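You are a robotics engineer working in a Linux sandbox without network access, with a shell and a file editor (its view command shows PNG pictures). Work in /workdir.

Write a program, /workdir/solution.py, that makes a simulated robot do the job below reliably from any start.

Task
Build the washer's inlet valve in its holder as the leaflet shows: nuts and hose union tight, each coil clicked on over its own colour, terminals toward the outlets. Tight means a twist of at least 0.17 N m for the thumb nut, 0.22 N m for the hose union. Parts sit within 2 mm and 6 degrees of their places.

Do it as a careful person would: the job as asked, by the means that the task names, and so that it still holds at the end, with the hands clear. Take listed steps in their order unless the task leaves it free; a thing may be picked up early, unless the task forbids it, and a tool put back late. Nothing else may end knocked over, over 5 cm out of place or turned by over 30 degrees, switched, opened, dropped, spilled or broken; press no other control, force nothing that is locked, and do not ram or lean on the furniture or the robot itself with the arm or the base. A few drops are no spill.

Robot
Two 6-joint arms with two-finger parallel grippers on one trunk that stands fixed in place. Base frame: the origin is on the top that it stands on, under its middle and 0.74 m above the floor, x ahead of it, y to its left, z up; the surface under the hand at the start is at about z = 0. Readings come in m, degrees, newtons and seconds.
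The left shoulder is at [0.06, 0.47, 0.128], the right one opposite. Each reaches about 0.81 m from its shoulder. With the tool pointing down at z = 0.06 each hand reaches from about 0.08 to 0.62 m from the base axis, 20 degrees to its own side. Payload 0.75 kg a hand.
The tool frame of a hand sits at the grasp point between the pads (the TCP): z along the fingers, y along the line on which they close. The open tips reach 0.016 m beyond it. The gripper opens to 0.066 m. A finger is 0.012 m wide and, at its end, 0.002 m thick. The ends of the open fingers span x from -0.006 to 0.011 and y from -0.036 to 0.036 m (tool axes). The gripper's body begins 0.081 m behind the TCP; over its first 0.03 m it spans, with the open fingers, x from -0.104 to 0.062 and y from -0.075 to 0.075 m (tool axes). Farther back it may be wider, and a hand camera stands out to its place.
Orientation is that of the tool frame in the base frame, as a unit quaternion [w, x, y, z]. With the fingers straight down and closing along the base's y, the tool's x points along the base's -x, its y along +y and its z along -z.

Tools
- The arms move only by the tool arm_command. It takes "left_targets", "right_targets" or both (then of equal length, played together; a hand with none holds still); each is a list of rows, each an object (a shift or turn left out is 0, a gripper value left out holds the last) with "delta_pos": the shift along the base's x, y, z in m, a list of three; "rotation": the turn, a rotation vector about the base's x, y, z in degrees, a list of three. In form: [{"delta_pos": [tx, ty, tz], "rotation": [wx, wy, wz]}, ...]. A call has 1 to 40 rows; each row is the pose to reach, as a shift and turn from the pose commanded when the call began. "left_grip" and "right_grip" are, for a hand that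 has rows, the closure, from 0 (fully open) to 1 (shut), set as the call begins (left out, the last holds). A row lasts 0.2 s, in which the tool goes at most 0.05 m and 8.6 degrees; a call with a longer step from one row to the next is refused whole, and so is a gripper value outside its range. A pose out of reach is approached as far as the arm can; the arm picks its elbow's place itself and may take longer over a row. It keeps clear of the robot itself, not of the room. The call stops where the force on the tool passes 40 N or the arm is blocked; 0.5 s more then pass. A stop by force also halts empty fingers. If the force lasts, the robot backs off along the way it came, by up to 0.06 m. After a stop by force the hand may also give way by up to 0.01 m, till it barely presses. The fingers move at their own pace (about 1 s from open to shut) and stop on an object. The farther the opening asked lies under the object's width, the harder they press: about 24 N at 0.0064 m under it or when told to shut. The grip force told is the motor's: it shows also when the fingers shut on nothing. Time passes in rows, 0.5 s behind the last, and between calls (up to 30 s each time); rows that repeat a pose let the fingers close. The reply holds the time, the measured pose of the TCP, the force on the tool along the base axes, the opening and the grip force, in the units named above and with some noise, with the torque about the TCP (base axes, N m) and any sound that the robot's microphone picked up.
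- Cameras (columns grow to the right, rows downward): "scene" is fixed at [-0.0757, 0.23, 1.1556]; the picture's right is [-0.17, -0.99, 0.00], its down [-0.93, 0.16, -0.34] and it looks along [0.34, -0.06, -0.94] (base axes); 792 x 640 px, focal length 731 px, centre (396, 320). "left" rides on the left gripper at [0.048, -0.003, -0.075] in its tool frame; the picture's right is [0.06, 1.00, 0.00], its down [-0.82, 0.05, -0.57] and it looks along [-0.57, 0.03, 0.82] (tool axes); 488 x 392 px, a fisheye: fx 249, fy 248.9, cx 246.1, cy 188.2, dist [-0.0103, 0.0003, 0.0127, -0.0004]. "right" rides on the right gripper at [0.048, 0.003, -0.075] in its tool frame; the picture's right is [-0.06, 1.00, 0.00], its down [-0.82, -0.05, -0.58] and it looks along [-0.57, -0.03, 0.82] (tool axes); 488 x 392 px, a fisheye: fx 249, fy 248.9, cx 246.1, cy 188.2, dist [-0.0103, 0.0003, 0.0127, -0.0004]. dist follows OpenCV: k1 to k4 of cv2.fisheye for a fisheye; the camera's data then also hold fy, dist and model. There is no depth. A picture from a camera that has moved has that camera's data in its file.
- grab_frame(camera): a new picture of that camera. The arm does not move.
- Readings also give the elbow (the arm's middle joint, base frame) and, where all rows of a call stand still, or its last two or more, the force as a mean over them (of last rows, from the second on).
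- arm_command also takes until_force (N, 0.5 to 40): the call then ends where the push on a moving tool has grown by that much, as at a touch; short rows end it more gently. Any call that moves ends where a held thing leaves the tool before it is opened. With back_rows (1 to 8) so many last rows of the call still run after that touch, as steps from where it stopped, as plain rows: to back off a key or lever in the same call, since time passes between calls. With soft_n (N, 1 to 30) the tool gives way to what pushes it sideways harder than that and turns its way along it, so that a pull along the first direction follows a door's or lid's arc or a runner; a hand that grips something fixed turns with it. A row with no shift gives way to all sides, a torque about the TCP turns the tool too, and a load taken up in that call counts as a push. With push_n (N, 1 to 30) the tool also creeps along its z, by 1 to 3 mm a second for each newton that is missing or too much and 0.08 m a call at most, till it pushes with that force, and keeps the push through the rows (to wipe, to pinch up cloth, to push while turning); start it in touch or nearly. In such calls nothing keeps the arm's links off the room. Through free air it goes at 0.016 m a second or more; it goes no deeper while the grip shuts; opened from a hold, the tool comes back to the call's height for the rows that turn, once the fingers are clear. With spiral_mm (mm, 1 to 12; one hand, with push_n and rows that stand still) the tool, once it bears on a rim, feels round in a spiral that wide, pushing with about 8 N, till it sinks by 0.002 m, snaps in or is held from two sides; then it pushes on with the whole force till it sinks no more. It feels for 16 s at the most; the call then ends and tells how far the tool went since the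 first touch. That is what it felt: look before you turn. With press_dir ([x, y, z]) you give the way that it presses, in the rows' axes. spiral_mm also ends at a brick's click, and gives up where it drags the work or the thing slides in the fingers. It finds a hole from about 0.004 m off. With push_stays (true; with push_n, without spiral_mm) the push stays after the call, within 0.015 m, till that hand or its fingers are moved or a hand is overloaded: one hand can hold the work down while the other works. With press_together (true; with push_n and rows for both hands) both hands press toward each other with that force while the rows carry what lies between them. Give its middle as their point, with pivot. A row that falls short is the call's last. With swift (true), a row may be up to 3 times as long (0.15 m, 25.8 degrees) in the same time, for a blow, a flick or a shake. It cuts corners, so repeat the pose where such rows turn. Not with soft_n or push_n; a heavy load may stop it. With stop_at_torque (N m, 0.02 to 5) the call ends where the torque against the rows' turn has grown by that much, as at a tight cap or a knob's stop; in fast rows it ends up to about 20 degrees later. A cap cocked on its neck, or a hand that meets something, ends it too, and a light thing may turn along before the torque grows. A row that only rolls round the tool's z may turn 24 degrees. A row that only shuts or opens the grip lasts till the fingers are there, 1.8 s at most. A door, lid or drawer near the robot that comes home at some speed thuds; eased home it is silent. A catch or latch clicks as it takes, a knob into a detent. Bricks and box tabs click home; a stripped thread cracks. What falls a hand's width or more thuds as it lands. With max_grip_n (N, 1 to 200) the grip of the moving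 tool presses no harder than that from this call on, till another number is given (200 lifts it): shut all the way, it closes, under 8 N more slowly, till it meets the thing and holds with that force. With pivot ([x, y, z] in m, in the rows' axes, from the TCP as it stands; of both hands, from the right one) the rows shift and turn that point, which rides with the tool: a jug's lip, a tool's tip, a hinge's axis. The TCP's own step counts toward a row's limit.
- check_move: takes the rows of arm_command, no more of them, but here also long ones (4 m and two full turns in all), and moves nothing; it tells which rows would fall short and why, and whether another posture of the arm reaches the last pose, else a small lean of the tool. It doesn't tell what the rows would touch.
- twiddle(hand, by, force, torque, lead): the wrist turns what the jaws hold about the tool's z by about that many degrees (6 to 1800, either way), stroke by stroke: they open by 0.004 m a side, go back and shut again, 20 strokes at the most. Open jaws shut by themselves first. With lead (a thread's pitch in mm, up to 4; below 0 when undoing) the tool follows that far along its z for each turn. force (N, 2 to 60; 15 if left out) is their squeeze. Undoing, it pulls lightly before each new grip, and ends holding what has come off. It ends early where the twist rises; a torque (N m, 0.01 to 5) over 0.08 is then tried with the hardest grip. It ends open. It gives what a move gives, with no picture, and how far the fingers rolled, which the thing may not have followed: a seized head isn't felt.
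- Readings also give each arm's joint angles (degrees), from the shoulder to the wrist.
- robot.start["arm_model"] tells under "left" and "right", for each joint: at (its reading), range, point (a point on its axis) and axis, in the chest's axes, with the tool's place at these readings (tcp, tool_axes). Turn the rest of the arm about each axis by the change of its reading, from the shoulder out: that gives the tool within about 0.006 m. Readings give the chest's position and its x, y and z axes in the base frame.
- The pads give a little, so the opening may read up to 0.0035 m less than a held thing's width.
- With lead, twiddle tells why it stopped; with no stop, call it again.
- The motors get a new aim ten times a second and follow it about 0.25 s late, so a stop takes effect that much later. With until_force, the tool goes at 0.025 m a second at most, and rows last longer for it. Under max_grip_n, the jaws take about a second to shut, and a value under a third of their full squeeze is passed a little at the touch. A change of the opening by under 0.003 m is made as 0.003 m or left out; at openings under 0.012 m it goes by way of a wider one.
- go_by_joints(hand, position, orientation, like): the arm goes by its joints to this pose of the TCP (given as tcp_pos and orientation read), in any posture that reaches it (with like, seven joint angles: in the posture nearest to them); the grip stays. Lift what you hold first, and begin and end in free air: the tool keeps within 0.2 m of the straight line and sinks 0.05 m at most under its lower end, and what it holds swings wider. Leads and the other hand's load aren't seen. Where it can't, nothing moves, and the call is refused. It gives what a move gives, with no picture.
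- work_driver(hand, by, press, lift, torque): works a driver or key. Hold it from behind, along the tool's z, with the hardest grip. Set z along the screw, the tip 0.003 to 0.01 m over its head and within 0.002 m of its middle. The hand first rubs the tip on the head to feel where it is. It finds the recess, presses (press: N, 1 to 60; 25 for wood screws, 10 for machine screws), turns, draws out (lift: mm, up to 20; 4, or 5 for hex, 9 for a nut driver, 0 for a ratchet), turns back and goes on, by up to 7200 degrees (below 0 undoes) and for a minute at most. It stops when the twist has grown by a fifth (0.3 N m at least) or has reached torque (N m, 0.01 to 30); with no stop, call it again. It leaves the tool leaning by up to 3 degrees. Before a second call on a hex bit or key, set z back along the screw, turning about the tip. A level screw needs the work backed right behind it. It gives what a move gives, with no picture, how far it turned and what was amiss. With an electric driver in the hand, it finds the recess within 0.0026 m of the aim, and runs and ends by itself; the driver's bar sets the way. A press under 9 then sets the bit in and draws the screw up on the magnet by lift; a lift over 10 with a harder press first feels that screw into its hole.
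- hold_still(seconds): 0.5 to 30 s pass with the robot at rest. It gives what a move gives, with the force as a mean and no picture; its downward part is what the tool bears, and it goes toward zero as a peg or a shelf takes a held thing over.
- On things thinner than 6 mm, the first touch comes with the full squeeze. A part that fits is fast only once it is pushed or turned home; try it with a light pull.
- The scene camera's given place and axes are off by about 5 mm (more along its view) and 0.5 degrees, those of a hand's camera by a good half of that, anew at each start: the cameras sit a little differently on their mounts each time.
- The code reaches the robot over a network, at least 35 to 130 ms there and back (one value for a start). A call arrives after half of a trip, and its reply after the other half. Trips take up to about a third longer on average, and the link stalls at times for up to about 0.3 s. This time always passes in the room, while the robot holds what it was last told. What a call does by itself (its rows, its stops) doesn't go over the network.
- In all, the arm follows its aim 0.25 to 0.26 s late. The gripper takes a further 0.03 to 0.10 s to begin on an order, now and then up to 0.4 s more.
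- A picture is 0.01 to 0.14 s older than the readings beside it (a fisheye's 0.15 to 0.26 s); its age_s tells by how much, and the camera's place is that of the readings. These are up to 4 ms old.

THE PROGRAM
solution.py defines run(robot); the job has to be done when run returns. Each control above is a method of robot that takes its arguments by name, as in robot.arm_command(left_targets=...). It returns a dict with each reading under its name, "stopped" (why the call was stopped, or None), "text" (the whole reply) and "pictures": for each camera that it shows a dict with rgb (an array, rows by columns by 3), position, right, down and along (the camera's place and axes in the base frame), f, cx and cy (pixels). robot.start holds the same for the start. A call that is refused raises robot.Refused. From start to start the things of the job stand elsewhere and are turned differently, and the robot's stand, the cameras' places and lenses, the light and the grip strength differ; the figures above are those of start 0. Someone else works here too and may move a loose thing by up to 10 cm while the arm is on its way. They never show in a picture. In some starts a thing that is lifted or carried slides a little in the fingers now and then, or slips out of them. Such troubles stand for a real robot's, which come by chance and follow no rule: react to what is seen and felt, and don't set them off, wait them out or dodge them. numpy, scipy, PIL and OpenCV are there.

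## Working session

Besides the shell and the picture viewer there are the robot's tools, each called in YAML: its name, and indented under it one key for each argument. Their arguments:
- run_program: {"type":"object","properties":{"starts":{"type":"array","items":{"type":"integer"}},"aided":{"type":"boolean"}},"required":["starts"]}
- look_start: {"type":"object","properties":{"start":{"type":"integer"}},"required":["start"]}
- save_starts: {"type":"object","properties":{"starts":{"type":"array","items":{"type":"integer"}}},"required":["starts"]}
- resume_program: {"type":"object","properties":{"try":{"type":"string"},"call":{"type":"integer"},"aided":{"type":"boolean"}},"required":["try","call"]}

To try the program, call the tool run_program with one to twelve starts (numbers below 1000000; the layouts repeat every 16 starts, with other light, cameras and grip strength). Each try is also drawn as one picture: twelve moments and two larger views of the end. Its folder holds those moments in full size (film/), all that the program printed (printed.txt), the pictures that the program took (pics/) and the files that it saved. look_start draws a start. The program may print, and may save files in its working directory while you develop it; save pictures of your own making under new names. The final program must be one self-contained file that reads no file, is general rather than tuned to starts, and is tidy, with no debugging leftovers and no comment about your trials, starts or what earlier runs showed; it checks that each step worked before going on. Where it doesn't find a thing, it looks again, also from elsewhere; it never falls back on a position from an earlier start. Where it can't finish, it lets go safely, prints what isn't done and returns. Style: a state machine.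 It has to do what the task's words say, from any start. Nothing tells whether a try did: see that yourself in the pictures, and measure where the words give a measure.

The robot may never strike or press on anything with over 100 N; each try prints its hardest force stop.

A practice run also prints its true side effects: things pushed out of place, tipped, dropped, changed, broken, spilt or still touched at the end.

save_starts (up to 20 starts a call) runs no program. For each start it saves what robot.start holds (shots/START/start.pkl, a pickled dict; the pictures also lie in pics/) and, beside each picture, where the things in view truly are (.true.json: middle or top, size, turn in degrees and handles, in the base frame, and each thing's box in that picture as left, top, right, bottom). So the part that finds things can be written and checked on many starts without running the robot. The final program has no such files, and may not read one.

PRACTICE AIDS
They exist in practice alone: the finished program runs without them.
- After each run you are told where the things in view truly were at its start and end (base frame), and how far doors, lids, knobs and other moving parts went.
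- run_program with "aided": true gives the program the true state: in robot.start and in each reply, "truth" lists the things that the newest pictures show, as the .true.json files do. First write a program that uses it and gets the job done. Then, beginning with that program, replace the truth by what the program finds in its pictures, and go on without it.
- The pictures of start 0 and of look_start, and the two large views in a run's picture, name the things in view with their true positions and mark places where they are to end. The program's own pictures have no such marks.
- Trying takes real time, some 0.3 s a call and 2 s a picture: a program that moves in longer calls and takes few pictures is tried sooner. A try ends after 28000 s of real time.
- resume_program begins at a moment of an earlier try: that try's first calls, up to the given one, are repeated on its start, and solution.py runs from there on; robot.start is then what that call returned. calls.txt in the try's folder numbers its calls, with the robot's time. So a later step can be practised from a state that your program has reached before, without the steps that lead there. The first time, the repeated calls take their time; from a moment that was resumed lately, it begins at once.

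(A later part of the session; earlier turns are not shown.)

```bash
cd /workdir; cat src/h_room.py src/i_steps.py src/j_find.py
```

```text
# ---------------------------------------------------------------- room for the hand

def hand_points(opening):
    """Points all over the gripper, in the tool's frame."""
    points = []
    for back in (0, 2, 4, 7, 10, 14, 19, 25, 32, 40, 50, 62, 78):
        xs = np.linspace(-0.6 - 0.36 * back, 30 if back > 55 else 7.9 + 0.18 * back, 3 + back // 10)
        ys = opening / 2 / MM + np.linspace(0, min(2 + 0.5 * back, 32), 2 + back // 12)
        points += [(x, side * y, 16.5 - back) for x in xs for y in ys for side in (-1, 1)]
    points += [(x, y, z) for x in np.linspace(-104, 62, 10) for y in np.linspace(-75, 75, 9) for z in (-81, -111)]
    points += [(x, y, -66) for x in (35, 50, 65) for y in (-18, 0, 18)]
    return np.array(points) * MM


class Room:
    """The things that were found, and where the table is bare besides."""

    CELL = 4 * MM
    LOW, HIGH = np.array([-0.15, -0.65]), np.array([0.85, 0.75])
    LEAN = 0.3          # whatever else stands on the table (the leaflet) is taken to lean back by this much

    def __init__(self):
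        self.things = []
        self.grid = np.stack(np.meshgrid(*map(np.arange, self.LOW, self.HIGH, [self.CELL] * 2), [0], indexing="ij"), -1)[:, :, 0]
        self.free = np.zeros(self.grid.shape[:2], np.float32)

    def map_table(self, views):
        bare, seen = np.zeros((2,) + self.free.shape)
        for view in views:
            pixels = view.pixels(self.grid)
            weight = sample(view.clear, pixels) * (((self.grid - view.pose.p) ** 2).sum(2) < 0.4 ** 2)
            bare, seen = bare + weight * sample(table_mask(view.image, view.arm), pixels), seen + weight
        known = cv2.morphologyEx((bare > 0.3 * seen + 0.1).astype(np.uint8), cv2.MORPH_OPEN, np.ones((5, 5)))
        for thing in self.things:
            near = thing.distance(self.grid.reshape(-1, 3) + thing.pose.p[2] * EZ) < 16 * MM
            known |= near.reshape(known.shape)
        known = cv2.morphologyEx(known, cv2.MORPH_CLOSE, np.ones((5, 5)))
        self.free = self.CELL * (cv2.distanceTransform(known, cv2.DIST_L2, 5) - cv2.distanceTransform(1 - known, cv2.DIST_L2, 5))

    def from_unknown(self, points):
        cells = (points[None, :, 1::-1] - self.LOW[::-1]) / self.CELL
        return sample(self.free, cells)[0] + self.LEAN * points[:, 2]

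    def from_things(self, points, but=()):
        distance = np.full(len(points), 0.1)
        for thing in self.things:
            near = np.linalg.norm(points - thing.pose.p, axis=1) < thing.kind.radius + thing.kind.height + 0.04
            if thing not in but and near.any():
                distance[near] = np.minimum(distance[near], thing.distance(points[near]))
        return distance

    def of_kind(self, kind):
        return [thing for thing in self.things if thing.kind is kind]


class Grip:
    """How a kind of thing is taken: between which heights and across what width (mm), and in which ways.
    It is put in only with the hand at one of the pitches; a spare pitch will do to move it about on the table.
    The fingers need room only till it is within drop (mm) of its seat."""

    def __init__(self, span, width, pitches=(0,), spare=(), yaws=(0,), spots=((0, 0),), rolls=(0,), squeeze=66,
                 turns=False, drop=0):
        self.span, self.width, self.turns, self.drop = np.array(span) * MM, width * MM, turns, drop * MM
        self.shut = max(width - squeeze, 0) * MM
        self.detour = 2.5 if spare else 6           # the cost beyond which setting it down halfway is weighed
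        self.ways, self.spare_ways = (
            [(abs(pitch) / 25 + (abs(roll) / 8) ** 2 + np.hypot(*np.subtract(spot, spots[0])) / 15,
              self.tool_pose(np.array(spot) * MM, yaw * DEG, pitch * DEG, roll * DEG))
             for pitch in chosen for yaw in yaws for spot in spots for roll in rolls] for chosen in (pitches, spare))

    def tool_pose(self, spot, yaw, pitch, roll):
        """The tool's pose in the thing's frame."""
        axes = hand_axes(yaw, pitch) @ turn(roll * EX)
        middle = self.span.mean()
        depth = (middle - self.span[0] - 4.2 * MM * abs(np.sin(pitch))) / np.cos(pitch)
        across = 0 if self.turns else 3.7 * MM - 0.09 * depth       # what is to be turned is held on the wrist's axis
        return Pose(np.r_[spot, middle] - axes @ (across, 0, 16.5 * MM - depth), axes)


class Pinch:
    """How a fallen thing is taken: at which of its points and across what width (mm), closing along which of its axes.
    Let go askew by up to leeway (degrees), it still drops onto its foot."""

    def __init__(self, point, width, leeway, axis=EY, squeeze=66):
        self.point, self.width, self.leeway, self.axis = np.array(point) * MM, width * MM, leeway * DEG, axis
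        self.shut = max(width - squeeze, 0) * MM


PICK_GAP, PLACE_GAP = 5 * MM, 2.5 * MM      # between a finger and the thing, on the way down and up
TIP_CORNERS = np.array([(x, 0, 16.5) for x in (-0.6, 7.9)]) * MM


def stance_cost(arm, room, tool, opening, but):
    """How awkward it is for the hand to stand there and rise from there; infinite where it cannot."""
    points = tool(hand_points(opening))
    bulk = np.linalg.norm(points - tool.p, axis=1) > 0.07       # far from the tips, the hand's place is less sure
    clearance = points[bulk, 2].min() - 4 * MM if points[:, 2].min() > 0 else 0
    for rise in (0, 12 * MM, 24 * MM):
        if clearance > 0.4 * MM:
            clearance = min(clearance, (room.from_things(points + rise * EZ, but) - 4 * MM * bulk).min())
    joints = arm.posture(tool) if clearance > 0.4 * MM else None
    intrusion = max(0.01 - room.from_unknown(points).min(), 0)
    if joints is None or intrusion > 0.05 or arm.posture(tool.raised(0.04)) is None:
        return np.inf
    elbow, bend, wrist = np.degrees(joints[[2, 4, 5]])
    return (4 * np.exp(-clearance / (3 * MM)) + intrusion / 0.01
            + (max(55 - elbow, 0, elbow - 140, 40 - bend) / 15) ** 2 + (wrist / 150) ** 4)


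class Route:
    """A way for one arm to bring a thing from where it is to a goal, which for a relay is on the table."""

    def __init__(self, cost, arm, grip, hold, start, goal, relay=False):
        self.cost, self.arm, self.grip, self.hold = cost, arm, grip, hold
        self.start, self.goal, self.relay = start, goal, relay


def cheapest(found):
    return sorted((route for route in found if route.cost < np.inf), key=lambda route: route.cost)


def routes(arm, room, thing, goal, grip, start=None, spare=False):
    """The arm's ways of doing that, best first."""
    found, start = [], start or thing.pose
    if max(arm.radius(start.p), arm.radius(goal.p)) < 0.72:
        for cost, hold in sorted(grip.ways + grip.spare_ways * spare, key=lambda way: way[0]):
            if any(route.cost < cost + 0.6 for route in found):
                break
            hold = hold.raised(max(0.5 * MM - min(start.p[2], goal.p[2]) - hold(TIP_CORNERS)[:, 2].min(), 0))
            ends = [sorted(((stance_cost(arm, room, pose.raised(rise) @ hold, grip.width + 2 * gap, [thing]), k, pose)
                            for k, pose in enumerate(thing.kind.alike(end))), key=lambda entry: entry[:2])[:3]
                    for end, gap, rise in ((start, PICK_GAP, 0), (goal, PLACE_GAP, grip.drop))]
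            found += [Route(cost + a + b, arm, grip, hold, first, last) for a, _, first in ends[0] for b, _, last in ends[1]]
    return cheapest(found)


def free_spots(arms, room, thing, count):
    """Places on the bare table that these arms reach well, the best first."""
    spots = room.grid[::3, ::3].reshape(-1, 3)
    space = np.minimum(room.from_unknown(spots), room.from_things(spots + 5 * MM * EZ, [thing])) - thing.kind.radius
    reach = np.max([abs(np.linalg.norm(spots[:, :2] - arm.shoulder[:2], axis=1) - 0.35) for arm in arms], 0)
    merit = np.minimum(space, 0.045 * (3 - len(arms))) - reach + np.minimum(np.linalg.norm(spots, axis=1), 0.17) - (space < 0.015)
    for _ in range(count):
        spot = spots[merit.argmax()]
        merit[np.linalg.norm(spots - spot, axis=1) < 0.04] = -np.inf
        yield spot


def asides(room, thing, route):
    """The ways of leaving a route's load on a free spot instead, best first."""
    arm, grip, hold = route.arm, route.grip, route.hold
    goals = [upright(*spot, yaw * DEG) for spot in free_spots([arm], room, thing, 3) for yaw in range(0, 360, 45)]
    return cheapest(Route(stance_cost(arm, room, goal @ hold, grip.width + 2 * PICK_GAP, [thing]), arm, grip, hold,
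                          route.start, goal, True) for goal in goals)


def relays(giver, taker, room, thing, goal, grip):
    """The giver's ways of setting a thing down on the table where the taker can fetch it to the goal, best first."""
    found = []
    for spot in free_spots((giver, taker), room, thing, 4):
        spot = upright(*spot, goal.yaw)
        first = routes(giver, room, thing, spot, grip, spare=True)
        second = first and routes(taker, room, thing, goal, grip, spot)
        found += [Route(route.cost + second[0].cost, giver, grip, route.hold, route.start, route.goal, True)
                  for route in first if second]
        if any(route.cost < 3 for route in found):
            break
    return cheapest(found)


# ---------------------------------------------------------------- standing a fallen thing up

STEEP, LEVEL = np.radians([-46, -40, -34, -26, 34, 42, 48, 54]), np.radians([-20, 0, 20])     # pitches of the hand


def pinchings(arm, room, thing, start, pitches):
    """The arm's ways of taking a fallen thing, as routes that go nowhere, best first."""
    found, floor = [], Thing(thing.kind, start).bottom
    for pinch, pose, side in product(PINCHES[thing.kind], thing.kind.alike(start)[:12], (-1, 1)):
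        across = side * pose.R @ pinch.axis
        for pitch in pitches if abs(across[2]) < 0.1 else ():
            axes = hand_axes(np.arctan2(-across[0], across[1]), pitch)
            tool = Pose(pose(pinch.point) - axes @ np.array([3.3, 0, 12]) * MM, axes)
            tool = tool.raised(max(floor + 0.9 * MM - tool(TIP_CORNERS)[:, 2].min(), 0))
            cost = stance_cost(arm, room, tool, pinch.width + 2 * PICK_GAP, [thing]) + max(pitch, 0)
            found.append(Route(cost, arm, pinch, pose.inverse @ tool, pose, pose))
    return cheapest(found)


def tippings(arm, room, thing, start, pitches, tilt):
    """The arm's ways of setting a fallen thing down on a free spot at about that tilt, best first."""
    kind, options, found = thing.kind, {}, []
    for taking, pitch in product(pinchings(arm, room, thing, start, pitches), pitches):
        lying = Thing(kind, kind.grounded(kind.centred(hand_axes(0, pitch) @ taking.hold.R.T)))
        askew = abs(lying.pose.tilt - tilt) / (2 * DEG if pitches is LEVEL else 20 * DEG if tilt else taking.grip.leeway)
        if askew < 1:
            cost = taking.cost + 3 * askew ** 2 + (lying.middle[2] - 15 * MM) / (8 * MM) * (kind is COIL)
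            options.setdefault((pitch, round(lying.pose.tilt / DEG), round(lying.top / MM)), (cost, taking, lying.pose))
    spots = list(free_spots([arm], room, thing, 5)) if options else []
    for cost, taking, lying in sorted(options.values(), key=lambda option: option[0]):
        if not any(route.cost < cost + 0.6 for route in found):
            for spot, heading in product(spots, np.arange(8) * 45 * DEG):
                goal = upright(*spot, arm.azimuth(spot) + heading) @ lying
                more = stance_cost(arm, room, goal @ taking.hold, taking.grip.width + 2 * PICK_GAP, [thing])
                found.append(Route(cost + more, arm, taking.grip, taking.hold, taking.start, goal, True))
    return cheapest(found)


def turnings(arms, room, thing):
    """The ways of giving a fallen thing a quarter turn toward standing, or of moving it to where that is easier."""
    def best(start, pitches, tilt):
        return cheapest(route for arm in arms for route in tippings(arm, room, thing, start, pitches, tilt))

    tilt = 90 * DEG if thing.pose.tilt > 150 * DEG else 0
    found = best(thing.pose, STEEP, tilt)
    if not any(route.cost < 6 for route in found):
        for move in best(thing.pose, LEVEL, thing.pose.tilt)[:12]:
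            move.cost += min([route.cost for route in best(move.goal, STEEP, tilt)] + [np.inf]) + 1
            found.append(move)
            if move.cost < 6:
                break
    return cheapest(found)


# ---------------------------------------------------------------- the leaflet's steps

LEANS = (0, -15, -25, 15, 25, 35)
GRIPS = {
    BODY: Grip((4, 16.5), 32, (0, 10, 20), yaws=(90,), spots=((0, 30), (0, 33))),
    DIAPHRAGM: Grip((10, 16), 12, LEANS, squeeze=7.5),
    PLUNGER: Grip((17, 30), 7, LEANS),
    TUBE: Grip((25, 42), 17.3, LEANS),
    PLATE: Grip((-3.5, 7.5), 32, (0, 15, 25, 35), spots=((0, 0), (-12, 0)), rolls=(0, -4, 4, -8, 8), drop=2.5),
    NUT: Grip((3, 14), 22, spare=LEANS[1:], turns=True),
    STRAINER: Grip((18, 28), 12, LEANS),
    SEAL: Grip((0.5, 5.5), 24, spare=LEANS[1:], squeeze=3.2),
    UNION: Grip((4, 19), 35, spare=LEANS[1:], turns=True),
    COIL: Grip((18, 26), 30, spare=LEANS[1:], yaws=(90, -90)),
}
PINCHES = {
    DIAPHRAGM: [Pinch((0, 0, 1.5), 23, 45, squeeze=11)],
    PLUNGER: [Pinch((0, 0, 21), 7, 3)],
    TUBE: [Pinch((0, 0, 6.5), 30, 25)],
    NUT: [Pinch((0, 0, 8.6), 22, 25)],
    STRAINER: [Pinch((0, 0, 14), 24, 35)],
    UNION: [Pinch((0, 0, 10), 35, 35)],
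    COIL: [Pinch((0, 0, 13), 30, 30, EX), Pinch((0, -4, 10.5), 38, 30)],
}
THREADS = {NUT: (1 * MM, 0.17), UNION: (1.8 * MM, 0.22)}      # pitch, and twist when tight
MOUTHS = {PLUNGER: [(0, 0, z) for z in (10, 11, 12)], TUBE: spots_round(10, 4.3)}     # dark till it sits in its seat
STRADDLE = {BODY: (27, 24), DIAPHRAGM: (6, 16), PLUNGER: (0, 30), TUBE: (6, 42), PLATE: (22, 4), STRAINER: (6, 28),
            SEAL: (17, 5), COIL: (21, 26)}      # opening and height (mm) at which the fingertips can press a thing down


class Step:
    """One thing to put in. Its seat is in the body's frame; it meets its guides at these heights above the seat, and
    comes to rest on its thread at rest above it."""

    def __init__(self, name, kind, seat, *guides, rest=0.0):
        self.name, self.kind, self.seat = name, kind, Pose(np.array(seat) * MM)
        self.guides, self.entry, self.rest = np.array(guides) * MM, guides[0] * MM, rest * MM


SIDES = {-80: "left", -40: "left", 0: "middle", 40: "right", 80: "right"}
BODY_IN_HOLDER = Pose((0, -15 * MM, 12 * MM))
STEPS = ([Step("valve body", BODY, (0, 0, 0), 13)]
         + [Step(SIDES[x] + " diaphragm", DIAPHRAGM, (x, 0, 15), 9) for x in BORES]
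         + [Step(SIDES[x] + " plunger", PLUNGER, (x, 0, 21), 10) for x in BORES]
         + [Step(SIDES[x] + " guide tube", TUBE, (x, 0, 19.5), 31.5, 11.5) for x in BORES]
         + [Step("clamp plate", PLATE, (0, 0, 28), 33.5, 19.5)]
         + [Step(SIDES[x] + " thumb nut", NUT, (x, 0, 32), 16, rest=5.7) for x in STUDS]
         + [Step("strainer", STRAINER, (0, INLET, 32), 13), Step("seal", SEAL, (0, INLET, 32 + FLANGE), 11.8),
            Step("hose union", UNION, (0, INLET, 37.7), 8.5, rest=5.6)]
         + [Step(SIDES[x] + " coil", COIL, (x, 0, 32), 29.5) for x in (0, -40, 40)])


# ---------------------------------------------------------------- telling the things apart

RACK_HOLES = [Pose((side * x * MM, 0, 5 * MM)) for x in (-15.3, 24.7, 64.7) for side in (-1, 1)]


def hue(colour):
    return np.angle(np.log(colour) @ np.exp(2j * np.pi * np.arange(3) / 3))


def coil_colour(coil):
    return "red" if hue(coil.colour) < 27 * DEG else "yellow" if hue(coil.colour) < 58 * DEG else "green"


def ring_colours(body, views):
    """The colours of the three outlets' rings, in the order of the bores."""
    hues = [hue(colour_of(body, views, [(x + across, -22, 15.2) for across in (-1.5, 0, 1.5)], [body])) for x in BORES]
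    return [("red", "yellow", "green")[rank] for rank in np.argsort(np.argsort(hues))]


def coloured_like(kind, colour):
    """Whether a colour, in shares of the table's, is one that this kind of thing can have."""
    red, green = np.log(colour[:2] / colour[2])
    grey = 0.1 < red < 0.75 and abs(green - 0.4 * red) < 0.15
    return {DIAPHRAGM: colour.max() < 0.45, STRAINER: red < -0.1 and colour[2] > 0.5,
            TUBE: grey and colour[0] > 1.2, UNION: grey and 0.6 < colour[0] < 1.9, PLATE: grey,
            NUT: red > 0.75 and green > 0.5 * red, SEAL: red > 0.8 and green < 0.65 * red,
            COIL: max(red, green) > 0.25}.get(kind, True)


def stands_free(thing, views, others):
    """Whether bare table shows round a thing, wherever the others do not hide it: not so round a printed picture."""
    points = circle_points(thing.middle * (1, 1, 0), thing.kind.radius + 30 * MM, EX, EY, 4 * MM)[0]
    bare = np.concatenate([table_mask(colours_at(view, points, others + [thing]), view.arm)
                           for view in best_views(thing.kind, thing.pose, views)])
    return bare.sum() + 4 > 0.45 * len(bare)


def right_way_up(coil, views):
    """A coil that stands on one of its ends is upright if the brass of its terminals shows from above."""
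    ends = sorted([coil.pose, COIL.flipped(coil.pose)], key=lambda pose: pose.tilt)
    brass = []
    for view, x in product(views, (-4.3, 4.3)):
        blade = ends[0](np.array([(x, y, 23.5) for y in np.linspace(-20.2, -18, 5)]) * MM)
        colours = colours_at(view, blade, [Thing(COIL, ends[0].raised(-3 * MM))]) / view.arm.table_colour
        if len(colours) == len(blade):
            brass.append((colours[:, 1] - colours[:, 2]).max())
    say("brass", np.array(brass))  # DEV
    if brass:
        coil.pose = ends[int(np.median(brass) < 0.2)]
    return coil


def apart(thing, others):
    return all(other.distance(thing.pose([(0, 0, 0.75 * thing.kind.height)]))[0] > 2 * MM for other in others)


def surest(found, views, count, things):
    """The first so many of these (merit, thing) that look like their kind and do not take each other's room."""
    kept = []
    for merit, thing in sorted(found, key=lambda entry: -entry[0]):
        if (len(kept) < count and apart(thing, kept) and coloured_like(thing.kind, thing.colour)
                and stands_free(thing, views, things)):
            kept.append(thing)
    return kept


def seen_in(views, thing, things, spread=FLAT, **options):
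    """A thing, with its colour, as the best of these views show it among the other things."""
    views, blockers = best_views(thing.kind, thing.pose, views), thing.neighbours(things)
    seen = fit(thing.kind, thing.pose, views, spread, blockers=blockers, **options)
    seen.colour = colour_of(seen, views, blockers=blockers)
    return seen


def usual_poses(kind, height, maps, count, things):
    """The likeliest poses, each with its score, of so many things that stand as they were laid out."""
    if kind is PLUNGER:
        return [(0.3, rack.pose @ hole) for rack in things if rack.kind is RACK for hole in RACK_HOLES]
    return maps.candidates(kind, Pose(height * EZ), count + (2 if kind.period else 8))


def find(kind, height, maps, count, things):
    """Up to so many things of a kind, besides these things, that stand as they were laid out."""
    seen = [(score, seen_in(maps.views, Thing(kind, pose), things))
            for score, pose in usual_poses(kind, height, maps, count, things) if apart(Thing(kind, pose), things)]
    return surest([(score + thing.support, thing) for score, thing in seen if thing.support > 0.42], maps.views, count, things)


def rests(thing, things):
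    """Whether a thing there would touch the table or something else, and reach into nothing."""
    points = thing.pose(joined(piece.edges(EZ, 3 * MM) for piece in thing.kind.shape)[0])
    return abs(min([points[:, 2].min()] + [other.gap(points).min() for other in thing.neighbours(things)])) < 3 * MM


def find_lost(kind, height, maps, count, things):
    """As find, for things that may have fallen: they lie anyhow, on the table or on and against what stands there."""
    views = [blind_to(things, view) for view in maps.views]
    lying = usual_poses(kind, height, maps, count, things)
    lying += [one for stance in kind.stances for one in maps.candidates(kind, stance, count + 4)]
    perched = list(lying)
    for base in things:
        corners = base.pose(base.kind.corners)[:, :2]
        low, high = np.maximum(corners.min(0) - 25 * MM, maps.low), np.minimum(corners.max(0) + 25 * MM, maps.high)
        if base.kind in (HOLDER, RACK, STAND) and (high - low).min() > 30 * MM:
            above = EdgeMaps(views, low, high)
            perched += [one for z in range(4, 53 if base.kind is HOLDER else 21, 8) for stance in kind.stances
                        for one in above.candidates(kind, stance.raised(z * MM), 3)]
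    perched = [(score, pose) for score, pose in perched if apart(Thing(kind, pose.raised(8 * MM)), things)]
    seen = [(0.05, seen_in(views, Thing(kind, pose), things)) for _, pose in lying]
    seen += [(0, seen_in(views, Thing(kind, pose), things, LOOSE, reaches=(6, 4, 3, 2, 1.5, 1.5)))
             for _, pose in sorted(perched, key=lambda entry: -entry[0])[:40]]
    found = [(bonus + thing.support, thing) for bonus, thing in seen if thing.support > 0.42 and rests(thing, things)]
    for merit, thing in sorted(found, key=lambda entry: -entry[0])[:4]: say('   cand', thing, thing.pose.tilt / DEG, merit, thing.colour)  # DEV
    return [right_way_up(thing, best_views(kind, thing.pose, maps.views)) if kind is COIL and np.sin(thing.pose.tilt) < 0.4
            else thing for thing in surest(found, maps.views, count, things)]
```

```bash
cd /workdir; sed -n 1,290p src/k_job.py
```

```text
# ---------------------------------------------------------------- the job

# Poses round each shoulder: radius, azimuth, height, heading from the azimuth, pitch.
SURVEY = {
    "left": [(.45, -60, .14, 0, -20), (.5, -60, .14, -120, -20), (.4, -60, .14, -40, -20), (.4, -60, .1, 80, -20),
             (.5, -75, .14, 80, -20), (.45, -70, .08, 40, 0), (.3, -75, .14, -120, -20), (.3, -80, .09, 0, 25),
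             (.25, -90, .14, 40, -20), (.2, -105, .14, 40, -20), (.25, -60, .09, -60, 0), (.35, -45, .1, 40, 25),
             (.3, -45, .14, -40, -20), (.25, -30, .14, -80, -20), (.25, -15, .14, -120, -20),
             (.25, -15, .14, -80, -20), (.25, -15, .14, 120, -20), (.25, -30, .14, 120, -20)],
    "right": [(.45, 45, .14, 40, -20), (.5, 45, .1, 40, -20), (.5, 30, .1, 40, -20), (.4, 30, .09, 40, 25),
              (.45, 30, .1, 0, -20), (.45, 45, .1, 0, -20), (.5, 45, .1, -40, -20), (.5, 45, .14, -120, -20),
              (.55, 60, .09, 0, 25), (.5, 75, .14, -80, -20), (.45, 75, .14, -120, -20), (.3, 75, .14, -120, -20),
              (.2, 75, .14, -80, -20), (.25, 75, .14, 0, -20), (.32, 80, .14, 0, -20), (.35, 55, .09, 60, 0),
              (.3, 35, .12, -40, 0)]}
PARK = {"left": (.24, -35, .2, 0, 0), "right": (.24, 20, .2, 0, 0)}
TABLE = np.array([(-0.03, -0.45), (0.66, 0.54)])
STOCK = ((HOLDER, 1, 0), (BODY, 1, 0), (PLATE, 1, 14), (RACK, 1, 0), (SEAL, 1, 22), (COIL, 3, 0), (UNION, 1, 0),
         (NUT, 2, 0), (TUBE, 3, 0), (DIAPHRAGM, 3, 0), (STRAINER, 1, 0), (PLUNGER, 3, 5))   # count, height (mm)
FINGERTIPS = Pose(16.5 * MM * EZ)               # on the wrist's axis
PADS = Pose(np.array([3.7, 0, 16.5]) * MM)      # between the middles of the tips
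IN_HAND = np.array([1.5 * MM, 0.2 * MM, 2 * MM, 0.3 * DEG, 3 * DEG, 0.3 * DEG])     # along the tool's axes
UNMOVED = np.array([0.4 * MM, 0.2 * MM, 0.2 * MM, 0.3 * DEG, 0.3 * DEG, 0.3 * DEG])
IN_POCKET = np.array([1 * MM, 1 * MM, 0.1 * MM, 0.03 * DEG, 0.03 * DEG, 0.5 * DEG])
IN_SEAT = np.array([1 * MM, 1 * MM, 3 * MM, 4 * DEG, 4 * DEG, 3 * DEG])
FEELERS = MM * np.array([0 * EX, 0 * EX, EX, -EX, EY, -EY, 2 * EX, -2 * EX])      # how to aim off, try by try


def round_shoulder(arm, radius, azimuth, z, heading, pitch):
    place = arm.shoulder[:2] + radius * np.array([np.cos(azimuth * DEG), np.sin(azimuth * DEG)])
    return Pose(np.r_[place, z], hand_axes((azimuth + heading) * DEG, pitch * DEG))


class Job:
    """A state machine: each state is a method that returns the next one, or raises Trouble."""

    PATIENCE = 12       # troubles that one step may meet

    def __init__(self, robot):
        self.robot = robot
        self.arms = [Arm(robot, side) for side in ("left", "right")]
        self.arm = self.arms[0]             # the one that works; the other is parked
        self.room, self.built, self.todo = Room(), [], list(STEPS)
        self.calibration_views, self.surveys = [], 0
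        self.troubles = self.misses = 0     # in this step: all troubles, and the times it did not go in
        self.thing = self.held = None       # the thing being put in, and its pose in the tool's frame

    def run(self):
        state = self.begin
        while state:
            checkpoint(self, state)  # DEV
            try:
                state = state()
            except (Trouble, self.robot.Refused) as trouble:
                print("%s: %s" % (self.todo[0].name if self.todo else "end", trouble))
                self.troubles += 1
                state = self.after_trouble(state)

    def after_trouble(self, state):
        if state == self.finish:
            return None
        if state == self.give_up:
            return self.finish
        if self.troubles > self.PATIENCE:
            return self.give_up
        if state in (self.screw, self.screw_again):
            return self.screw_again
        return state if state in (self.tamp, self.survey) else self.recover

    # ------------------------------------------------------------ moving about

    def use(self, arm):
        if arm is not self.arm:
            self.park()
            arm.read(self.arm.reply)
            self.arm = arm

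    def nearer_arm(self, point):
        return min(self.arms, key=lambda arm: arm.radius(point))

    def park(self):
        self.travel(round_shoulder(self.arm, *PARK[self.arm.side]))

    @property
    def skyline(self):
        """The height of the tallest thing."""
        return max([0.05] + [thing.top for thing in self.built])

    @property
    def hang(self):
        """How far the hand or its load reaches under the TCP."""
        return max(20 * MM, self.arm.pose.p[2] - self.load.bottom) if self.held else 20 * MM

    @property
    def load(self):
        return Thing(self.thing.kind, self.arm.pose @ self.held)

    def travel(self, goal, opening=None):
        """Goes to a pose over the top of everything."""
        arm, height = self.arm, self.skyline + 28 * MM + self.hang
        arm.move(*arm.way_up(arm.pose, height), *arm.way_up(goal, height)[::-1], goal, opening=opening)

    def rise(self, top):
        """Draws the hand and its load slowly up till they are clear of that height."""
        self.arm.move(*self.arm.way_up(self.arm.pose, top + 6 * MM + self.hang), pace=0.008)

    def look_from(self, places):
        """Views from those of these poses round the shoulder that the arm can take."""
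        arm, views = self.arm, []
        for radius, azimuth, z, heading, pitch in places:
            pose = round_shoulder(arm, radius, azimuth, max(z, self.skyline + 0.05) if self.built else z, heading, pitch)
            if arm.posture(pose) is not None:
                (arm.move if views else self.travel)(pose, opening=arm.WIDEST)
                views.append(arm.view())
        return views

    def look_round(self, point, spread):
        """Views of a place from four sides."""
        self.use(self.nearer_arm(point))
        arm = self.arm
        radius, azimuth = np.clip(arm.radius(point), 0.2 + spread, 0.5 - spread), arm.azimuth(point)
        return self.look_from([(radius + spread * out, (azimuth + spread * side / radius) / DEG, 0.12, heading, -20)
                               for out, side, heading in ((0, 1, -100), (-1, 0, -30), (1, 0, 30), (0, -1, 100))])

    # ------------------------------------------------------------ finding the things

    def begin(self):
        self.arm = self.arms[1]
        self.use(self.arms[0])
        return self.survey

    def survey(self):
        """Looks all over the table, from other places each time; the first views also calibrate the arms."""
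        change = np.array([-0.01, 4, 0, 12, 0]) * (0, 1, -1)[self.surveys % 3]
        self.surveys += 1
        views = []
        for arm in sorted(self.arms, key=lambda arm: arm is not self.arm):
            self.use(arm)
            views += self.look_from(SURVEY[arm.side] + change)
        if not self.room.things:
            self.calibration_views += views
            if min(calibrate(self.arms, self.calibration_views)) < 150:
                raise Trouble("the hands' views of the table do not agree")
        self.calibration_views = []
        complete = self.take_stock(views, TABLE)
        self.room.map_table(views)
        return self.choose if complete or self.surveys > 1 else self.survey

    def search(self):
        """Looks for a thing round the place where it was last."""
        if self.thing:
            self.room.things.remove(self.thing)
            place, self.thing = self.thing.middle, None
            if self.take_stock(self.look_round(place, 0.06), place[:2] + [[-0.17], [0.17]], place):
                return self.choose
        self.troubles += 3
        return self.survey

    def take_stock(self, views, window, middle=None):
        """Forgets the loose things that the views no longer show, adds the missing ones; tells whether all are known."""
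        room, maps = self.room, EdgeMaps(views, *window)
        for thing in list(room.things):
            if thing not in self.built and thing.kind not in (HOLDER, STAND) and (
                    middle is None or np.linalg.norm(thing.pose.p - middle) < 0.08):
                room.things.remove(thing)
                seen = seen_in(views, thing, room.things)
                if seen.support > 0.38 and coloured_like(seen.kind, seen.colour):
                    room.things.append(seen)
                else: say("forgot", seen)  # DEV
        for kind, count, usual in STOCK:
            missing = count - len(room.of_kind(kind))
            if missing:
                lost = self.surveys > 1 or middle is not None
                found = (find_lost if lost else find)(kind, usual * MM, maps, missing, room.things)
                room.things += found + [Thing(STAND, plate.pose.raised(-usual * MM)) for plate in found
                                        if kind is PLATE and not room.of_kind(STAND) and plate.bottom > 13 * MM]
                if found: say("found", *found)  # DEV
        return all(len(room.of_kind(kind)) == count for kind, count, _ in STOCK)

    # ------------------------------------------------------------ fetching

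    def choose(self):
        """Picks the thing for the next step, the arm and the way to hold it."""
        if not self.todo:
            return self.finish
        self.step = step = self.todo[0]
        loose = [thing for thing in self.room.of_kind(step.kind) if thing not in self.built
                 and (step.kind is not COIL or coil_colour(thing) == self.rings[BORES.index(round(step.seat.p[0] / MM))])]
        if not loose or not self.room.of_kind(HOLDER):
            raise Trouble("not found")
        relayed = self.thing
        for thing in sorted(loose, key=lambda thing: (thing is not relayed, np.linalg.norm(thing.pose.p - self.seat().p))):
            found = turnings(self.arms, self.room, thing) if thing.fallen else self.bringings(thing, thing is relayed)
            if found:
                break
        else:
            raise Trouble("no hand can bring it from where it is")
        self.thing, self.route = thing, min(found, key=lambda route: route.cost + route.relay)
        self.grip = self.route.grip
        self.turned = self.seat().inverse @ self.route.goal
        say("==", step.name, self.route.arm.side, self.route.cost, "relay" * self.route.relay, "r", self.route.arm.radius(self.route.start.p), self.route.arm.radius(self.route.goal.p), "lean", np.arccos(-(self.route.start @ self.route.hold).R[2, 2]) / DEG, np.arccos(-(self.route.goal @ self.route.hold).R[2, 2]) / DEG, "tilt", self.route.start.tilt / DEG, self.route.goal.tilt / DEG)  # DEV
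        return self.locate

    def bringings(self, thing, relayed):
        """The ways of bringing a standing thing to its seat, with one hand or by way of the table."""
        goal, grip = self.seat(), GRIPS[thing.kind]
        found = [route for arm in self.arms for route in routes(arm, self.room, thing, goal, grip)]
        if any(route.cost < grip.detour or relayed for route in found):
            return found
        return found + relays(self.nearer_arm(thing.pose.p), self.nearer_arm(goal.p), self.room, thing, goal, grip)

    def seat(self):
        if self.step.kind is BODY:
            return self.room.of_kind(HOLDER)[0].pose @ BODY_IN_HOLDER
        return self.built[0].pose @ self.step.seat

    def holding(self):
        arm, grip = self.arm, self.grip
        least = grip.shut - 2 * MM if grip.shut else grip.width - 5 * MM
        return arm.squeeze > 0.8 and least < arm.opening < grip.width + 2 * MM

    @property
    def load_kind(self):
        """The load's shape in the fingers; the soft things, which are not squeezed all the way, give."""
        share = min((self.arm.opening + 1 * MM) / self.grip.width, 1) if self.grip.shut else 1
        return self.thing.kind.squashed(share)

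    def locate(self):
        """Brings the open hand over the thing and finds its exact place."""
        route, thing = self.route, self.thing
        self.use(route.arm)
        arm, kind, blockers = self.arm, thing.kind, thing.neighbours(self.room.things)
        tool, opening = route.start @ route.hold, self.grip.width + 2 * PICK_GAP
        above = tool.raised(thing.top + 8 * MM - tool(TIP_CORNERS)[:, 2].min())
        if kind is PLUNGER:         # only its long sides show well, so it takes two views to place it
            self.travel(above.raised(15 * MM), opening)
            views = [arm.side_view()]
            arm.move(above)
        else:
            self.travel(above, opening)
            views = []
        views.append(arm.view())
        seen = fit_around(kind, route.start, views, blockers)
        say("look", seen, route.start.way_to(seen.pose))  # DEV
        if kind in (NUT, COIL) and self.troubles <= self.PATIENCE:
            flipped = fit_around(kind, kind.flipped(route.start), views, blockers)
            say("flipped", flipped.support)  # DEV
            if flipped.support > max(seen.support + 0.07, 0.4):
                thing.pose, self.troubles = flipped.pose, self.troubles + 1
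                return self.choose
        if seen.support < 0.35:
            raise Trouble("it is no longer where it was")
        thing.pose = seen.pose
        return self.take

    def take(self):
        """Grips the thing, sees how it lies in the fingers and lifts it."""
        arm, thing, kind = self.arm, self.thing, self.thing.kind
        tool, blockers = thing.pose @ self.route.hold, thing.neighbours(self.room.things)
        arm.move(tool, pace=0.012)
        arm.settle(tool, side=0.8 * MM, height=0.8 * MM, yaw=(1 if kind.period else 2 if thing.fallen else 5) * DEG)
        arm.grip(self.grip.shut)
        view = arm.view()
        if not self.holding():
            raise Trouble("the fingers did not get it")
        across = view.tool.R[:, 1]
        centred = thing.pose.moved(across * (across @ (view.tool.p - tool.p)))
        gripped = fit(self.load_kind, centred, [view], reaches=(3, 2, 1.5, 1.5), blockers=blockers)
        plain = kind is not PLUNGER and gripped.support > 0.35 and np.linalg.norm(gripped.middle - Thing(kind, centred).middle) < 2 * MM
        self.held = view.tool.inverse @ (gripped.pose if plain else centred)
        self.held_look = self.load_in(view, [self.held], blockers).pose
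        say("gripped", arm.tries, arm.opening, arm.squeeze, gripped.support, plain, centred.way_to(gripped.pose), self.held.way_to(self.held_look))  # DEV
        arm.move(arm.pose.raised(0.02), pace=0.008)
        return self.carry

    def load_in(self, view, guesses, blockers=(), spread=IN_HAND):
        """The load in the tool's frame, as this view alone shows it."""
        seen = best_fit(self.load_kind, [view.tool @ held for held in guesses], [view], spread, reaches=(2.5, 1.5, 1.5),
                        blockers=blockers, axes=view.tool.R)
        return Thing(seen.kind, view.tool.inverse @ seen.pose, seen.support)

    def look_at_load(self):
        """Makes sure that the load is still there, and follows it where it has slid or swung; gives the view."""
        view = self.arm.view()
        if not self.holding():
            raise Trouble("it slipped out of the fingers")
        pads, down = Pose(PADS.p - 4 * MM * EZ), -view.tool.R[2]
        if self.thing.kind is PLUNGER:          # its ends show plainly only now that it is out of its rack
            shifts = np.outer(np.linspace(-3 * MM, 3 * MM, 9), np.cross(EY, down))
```

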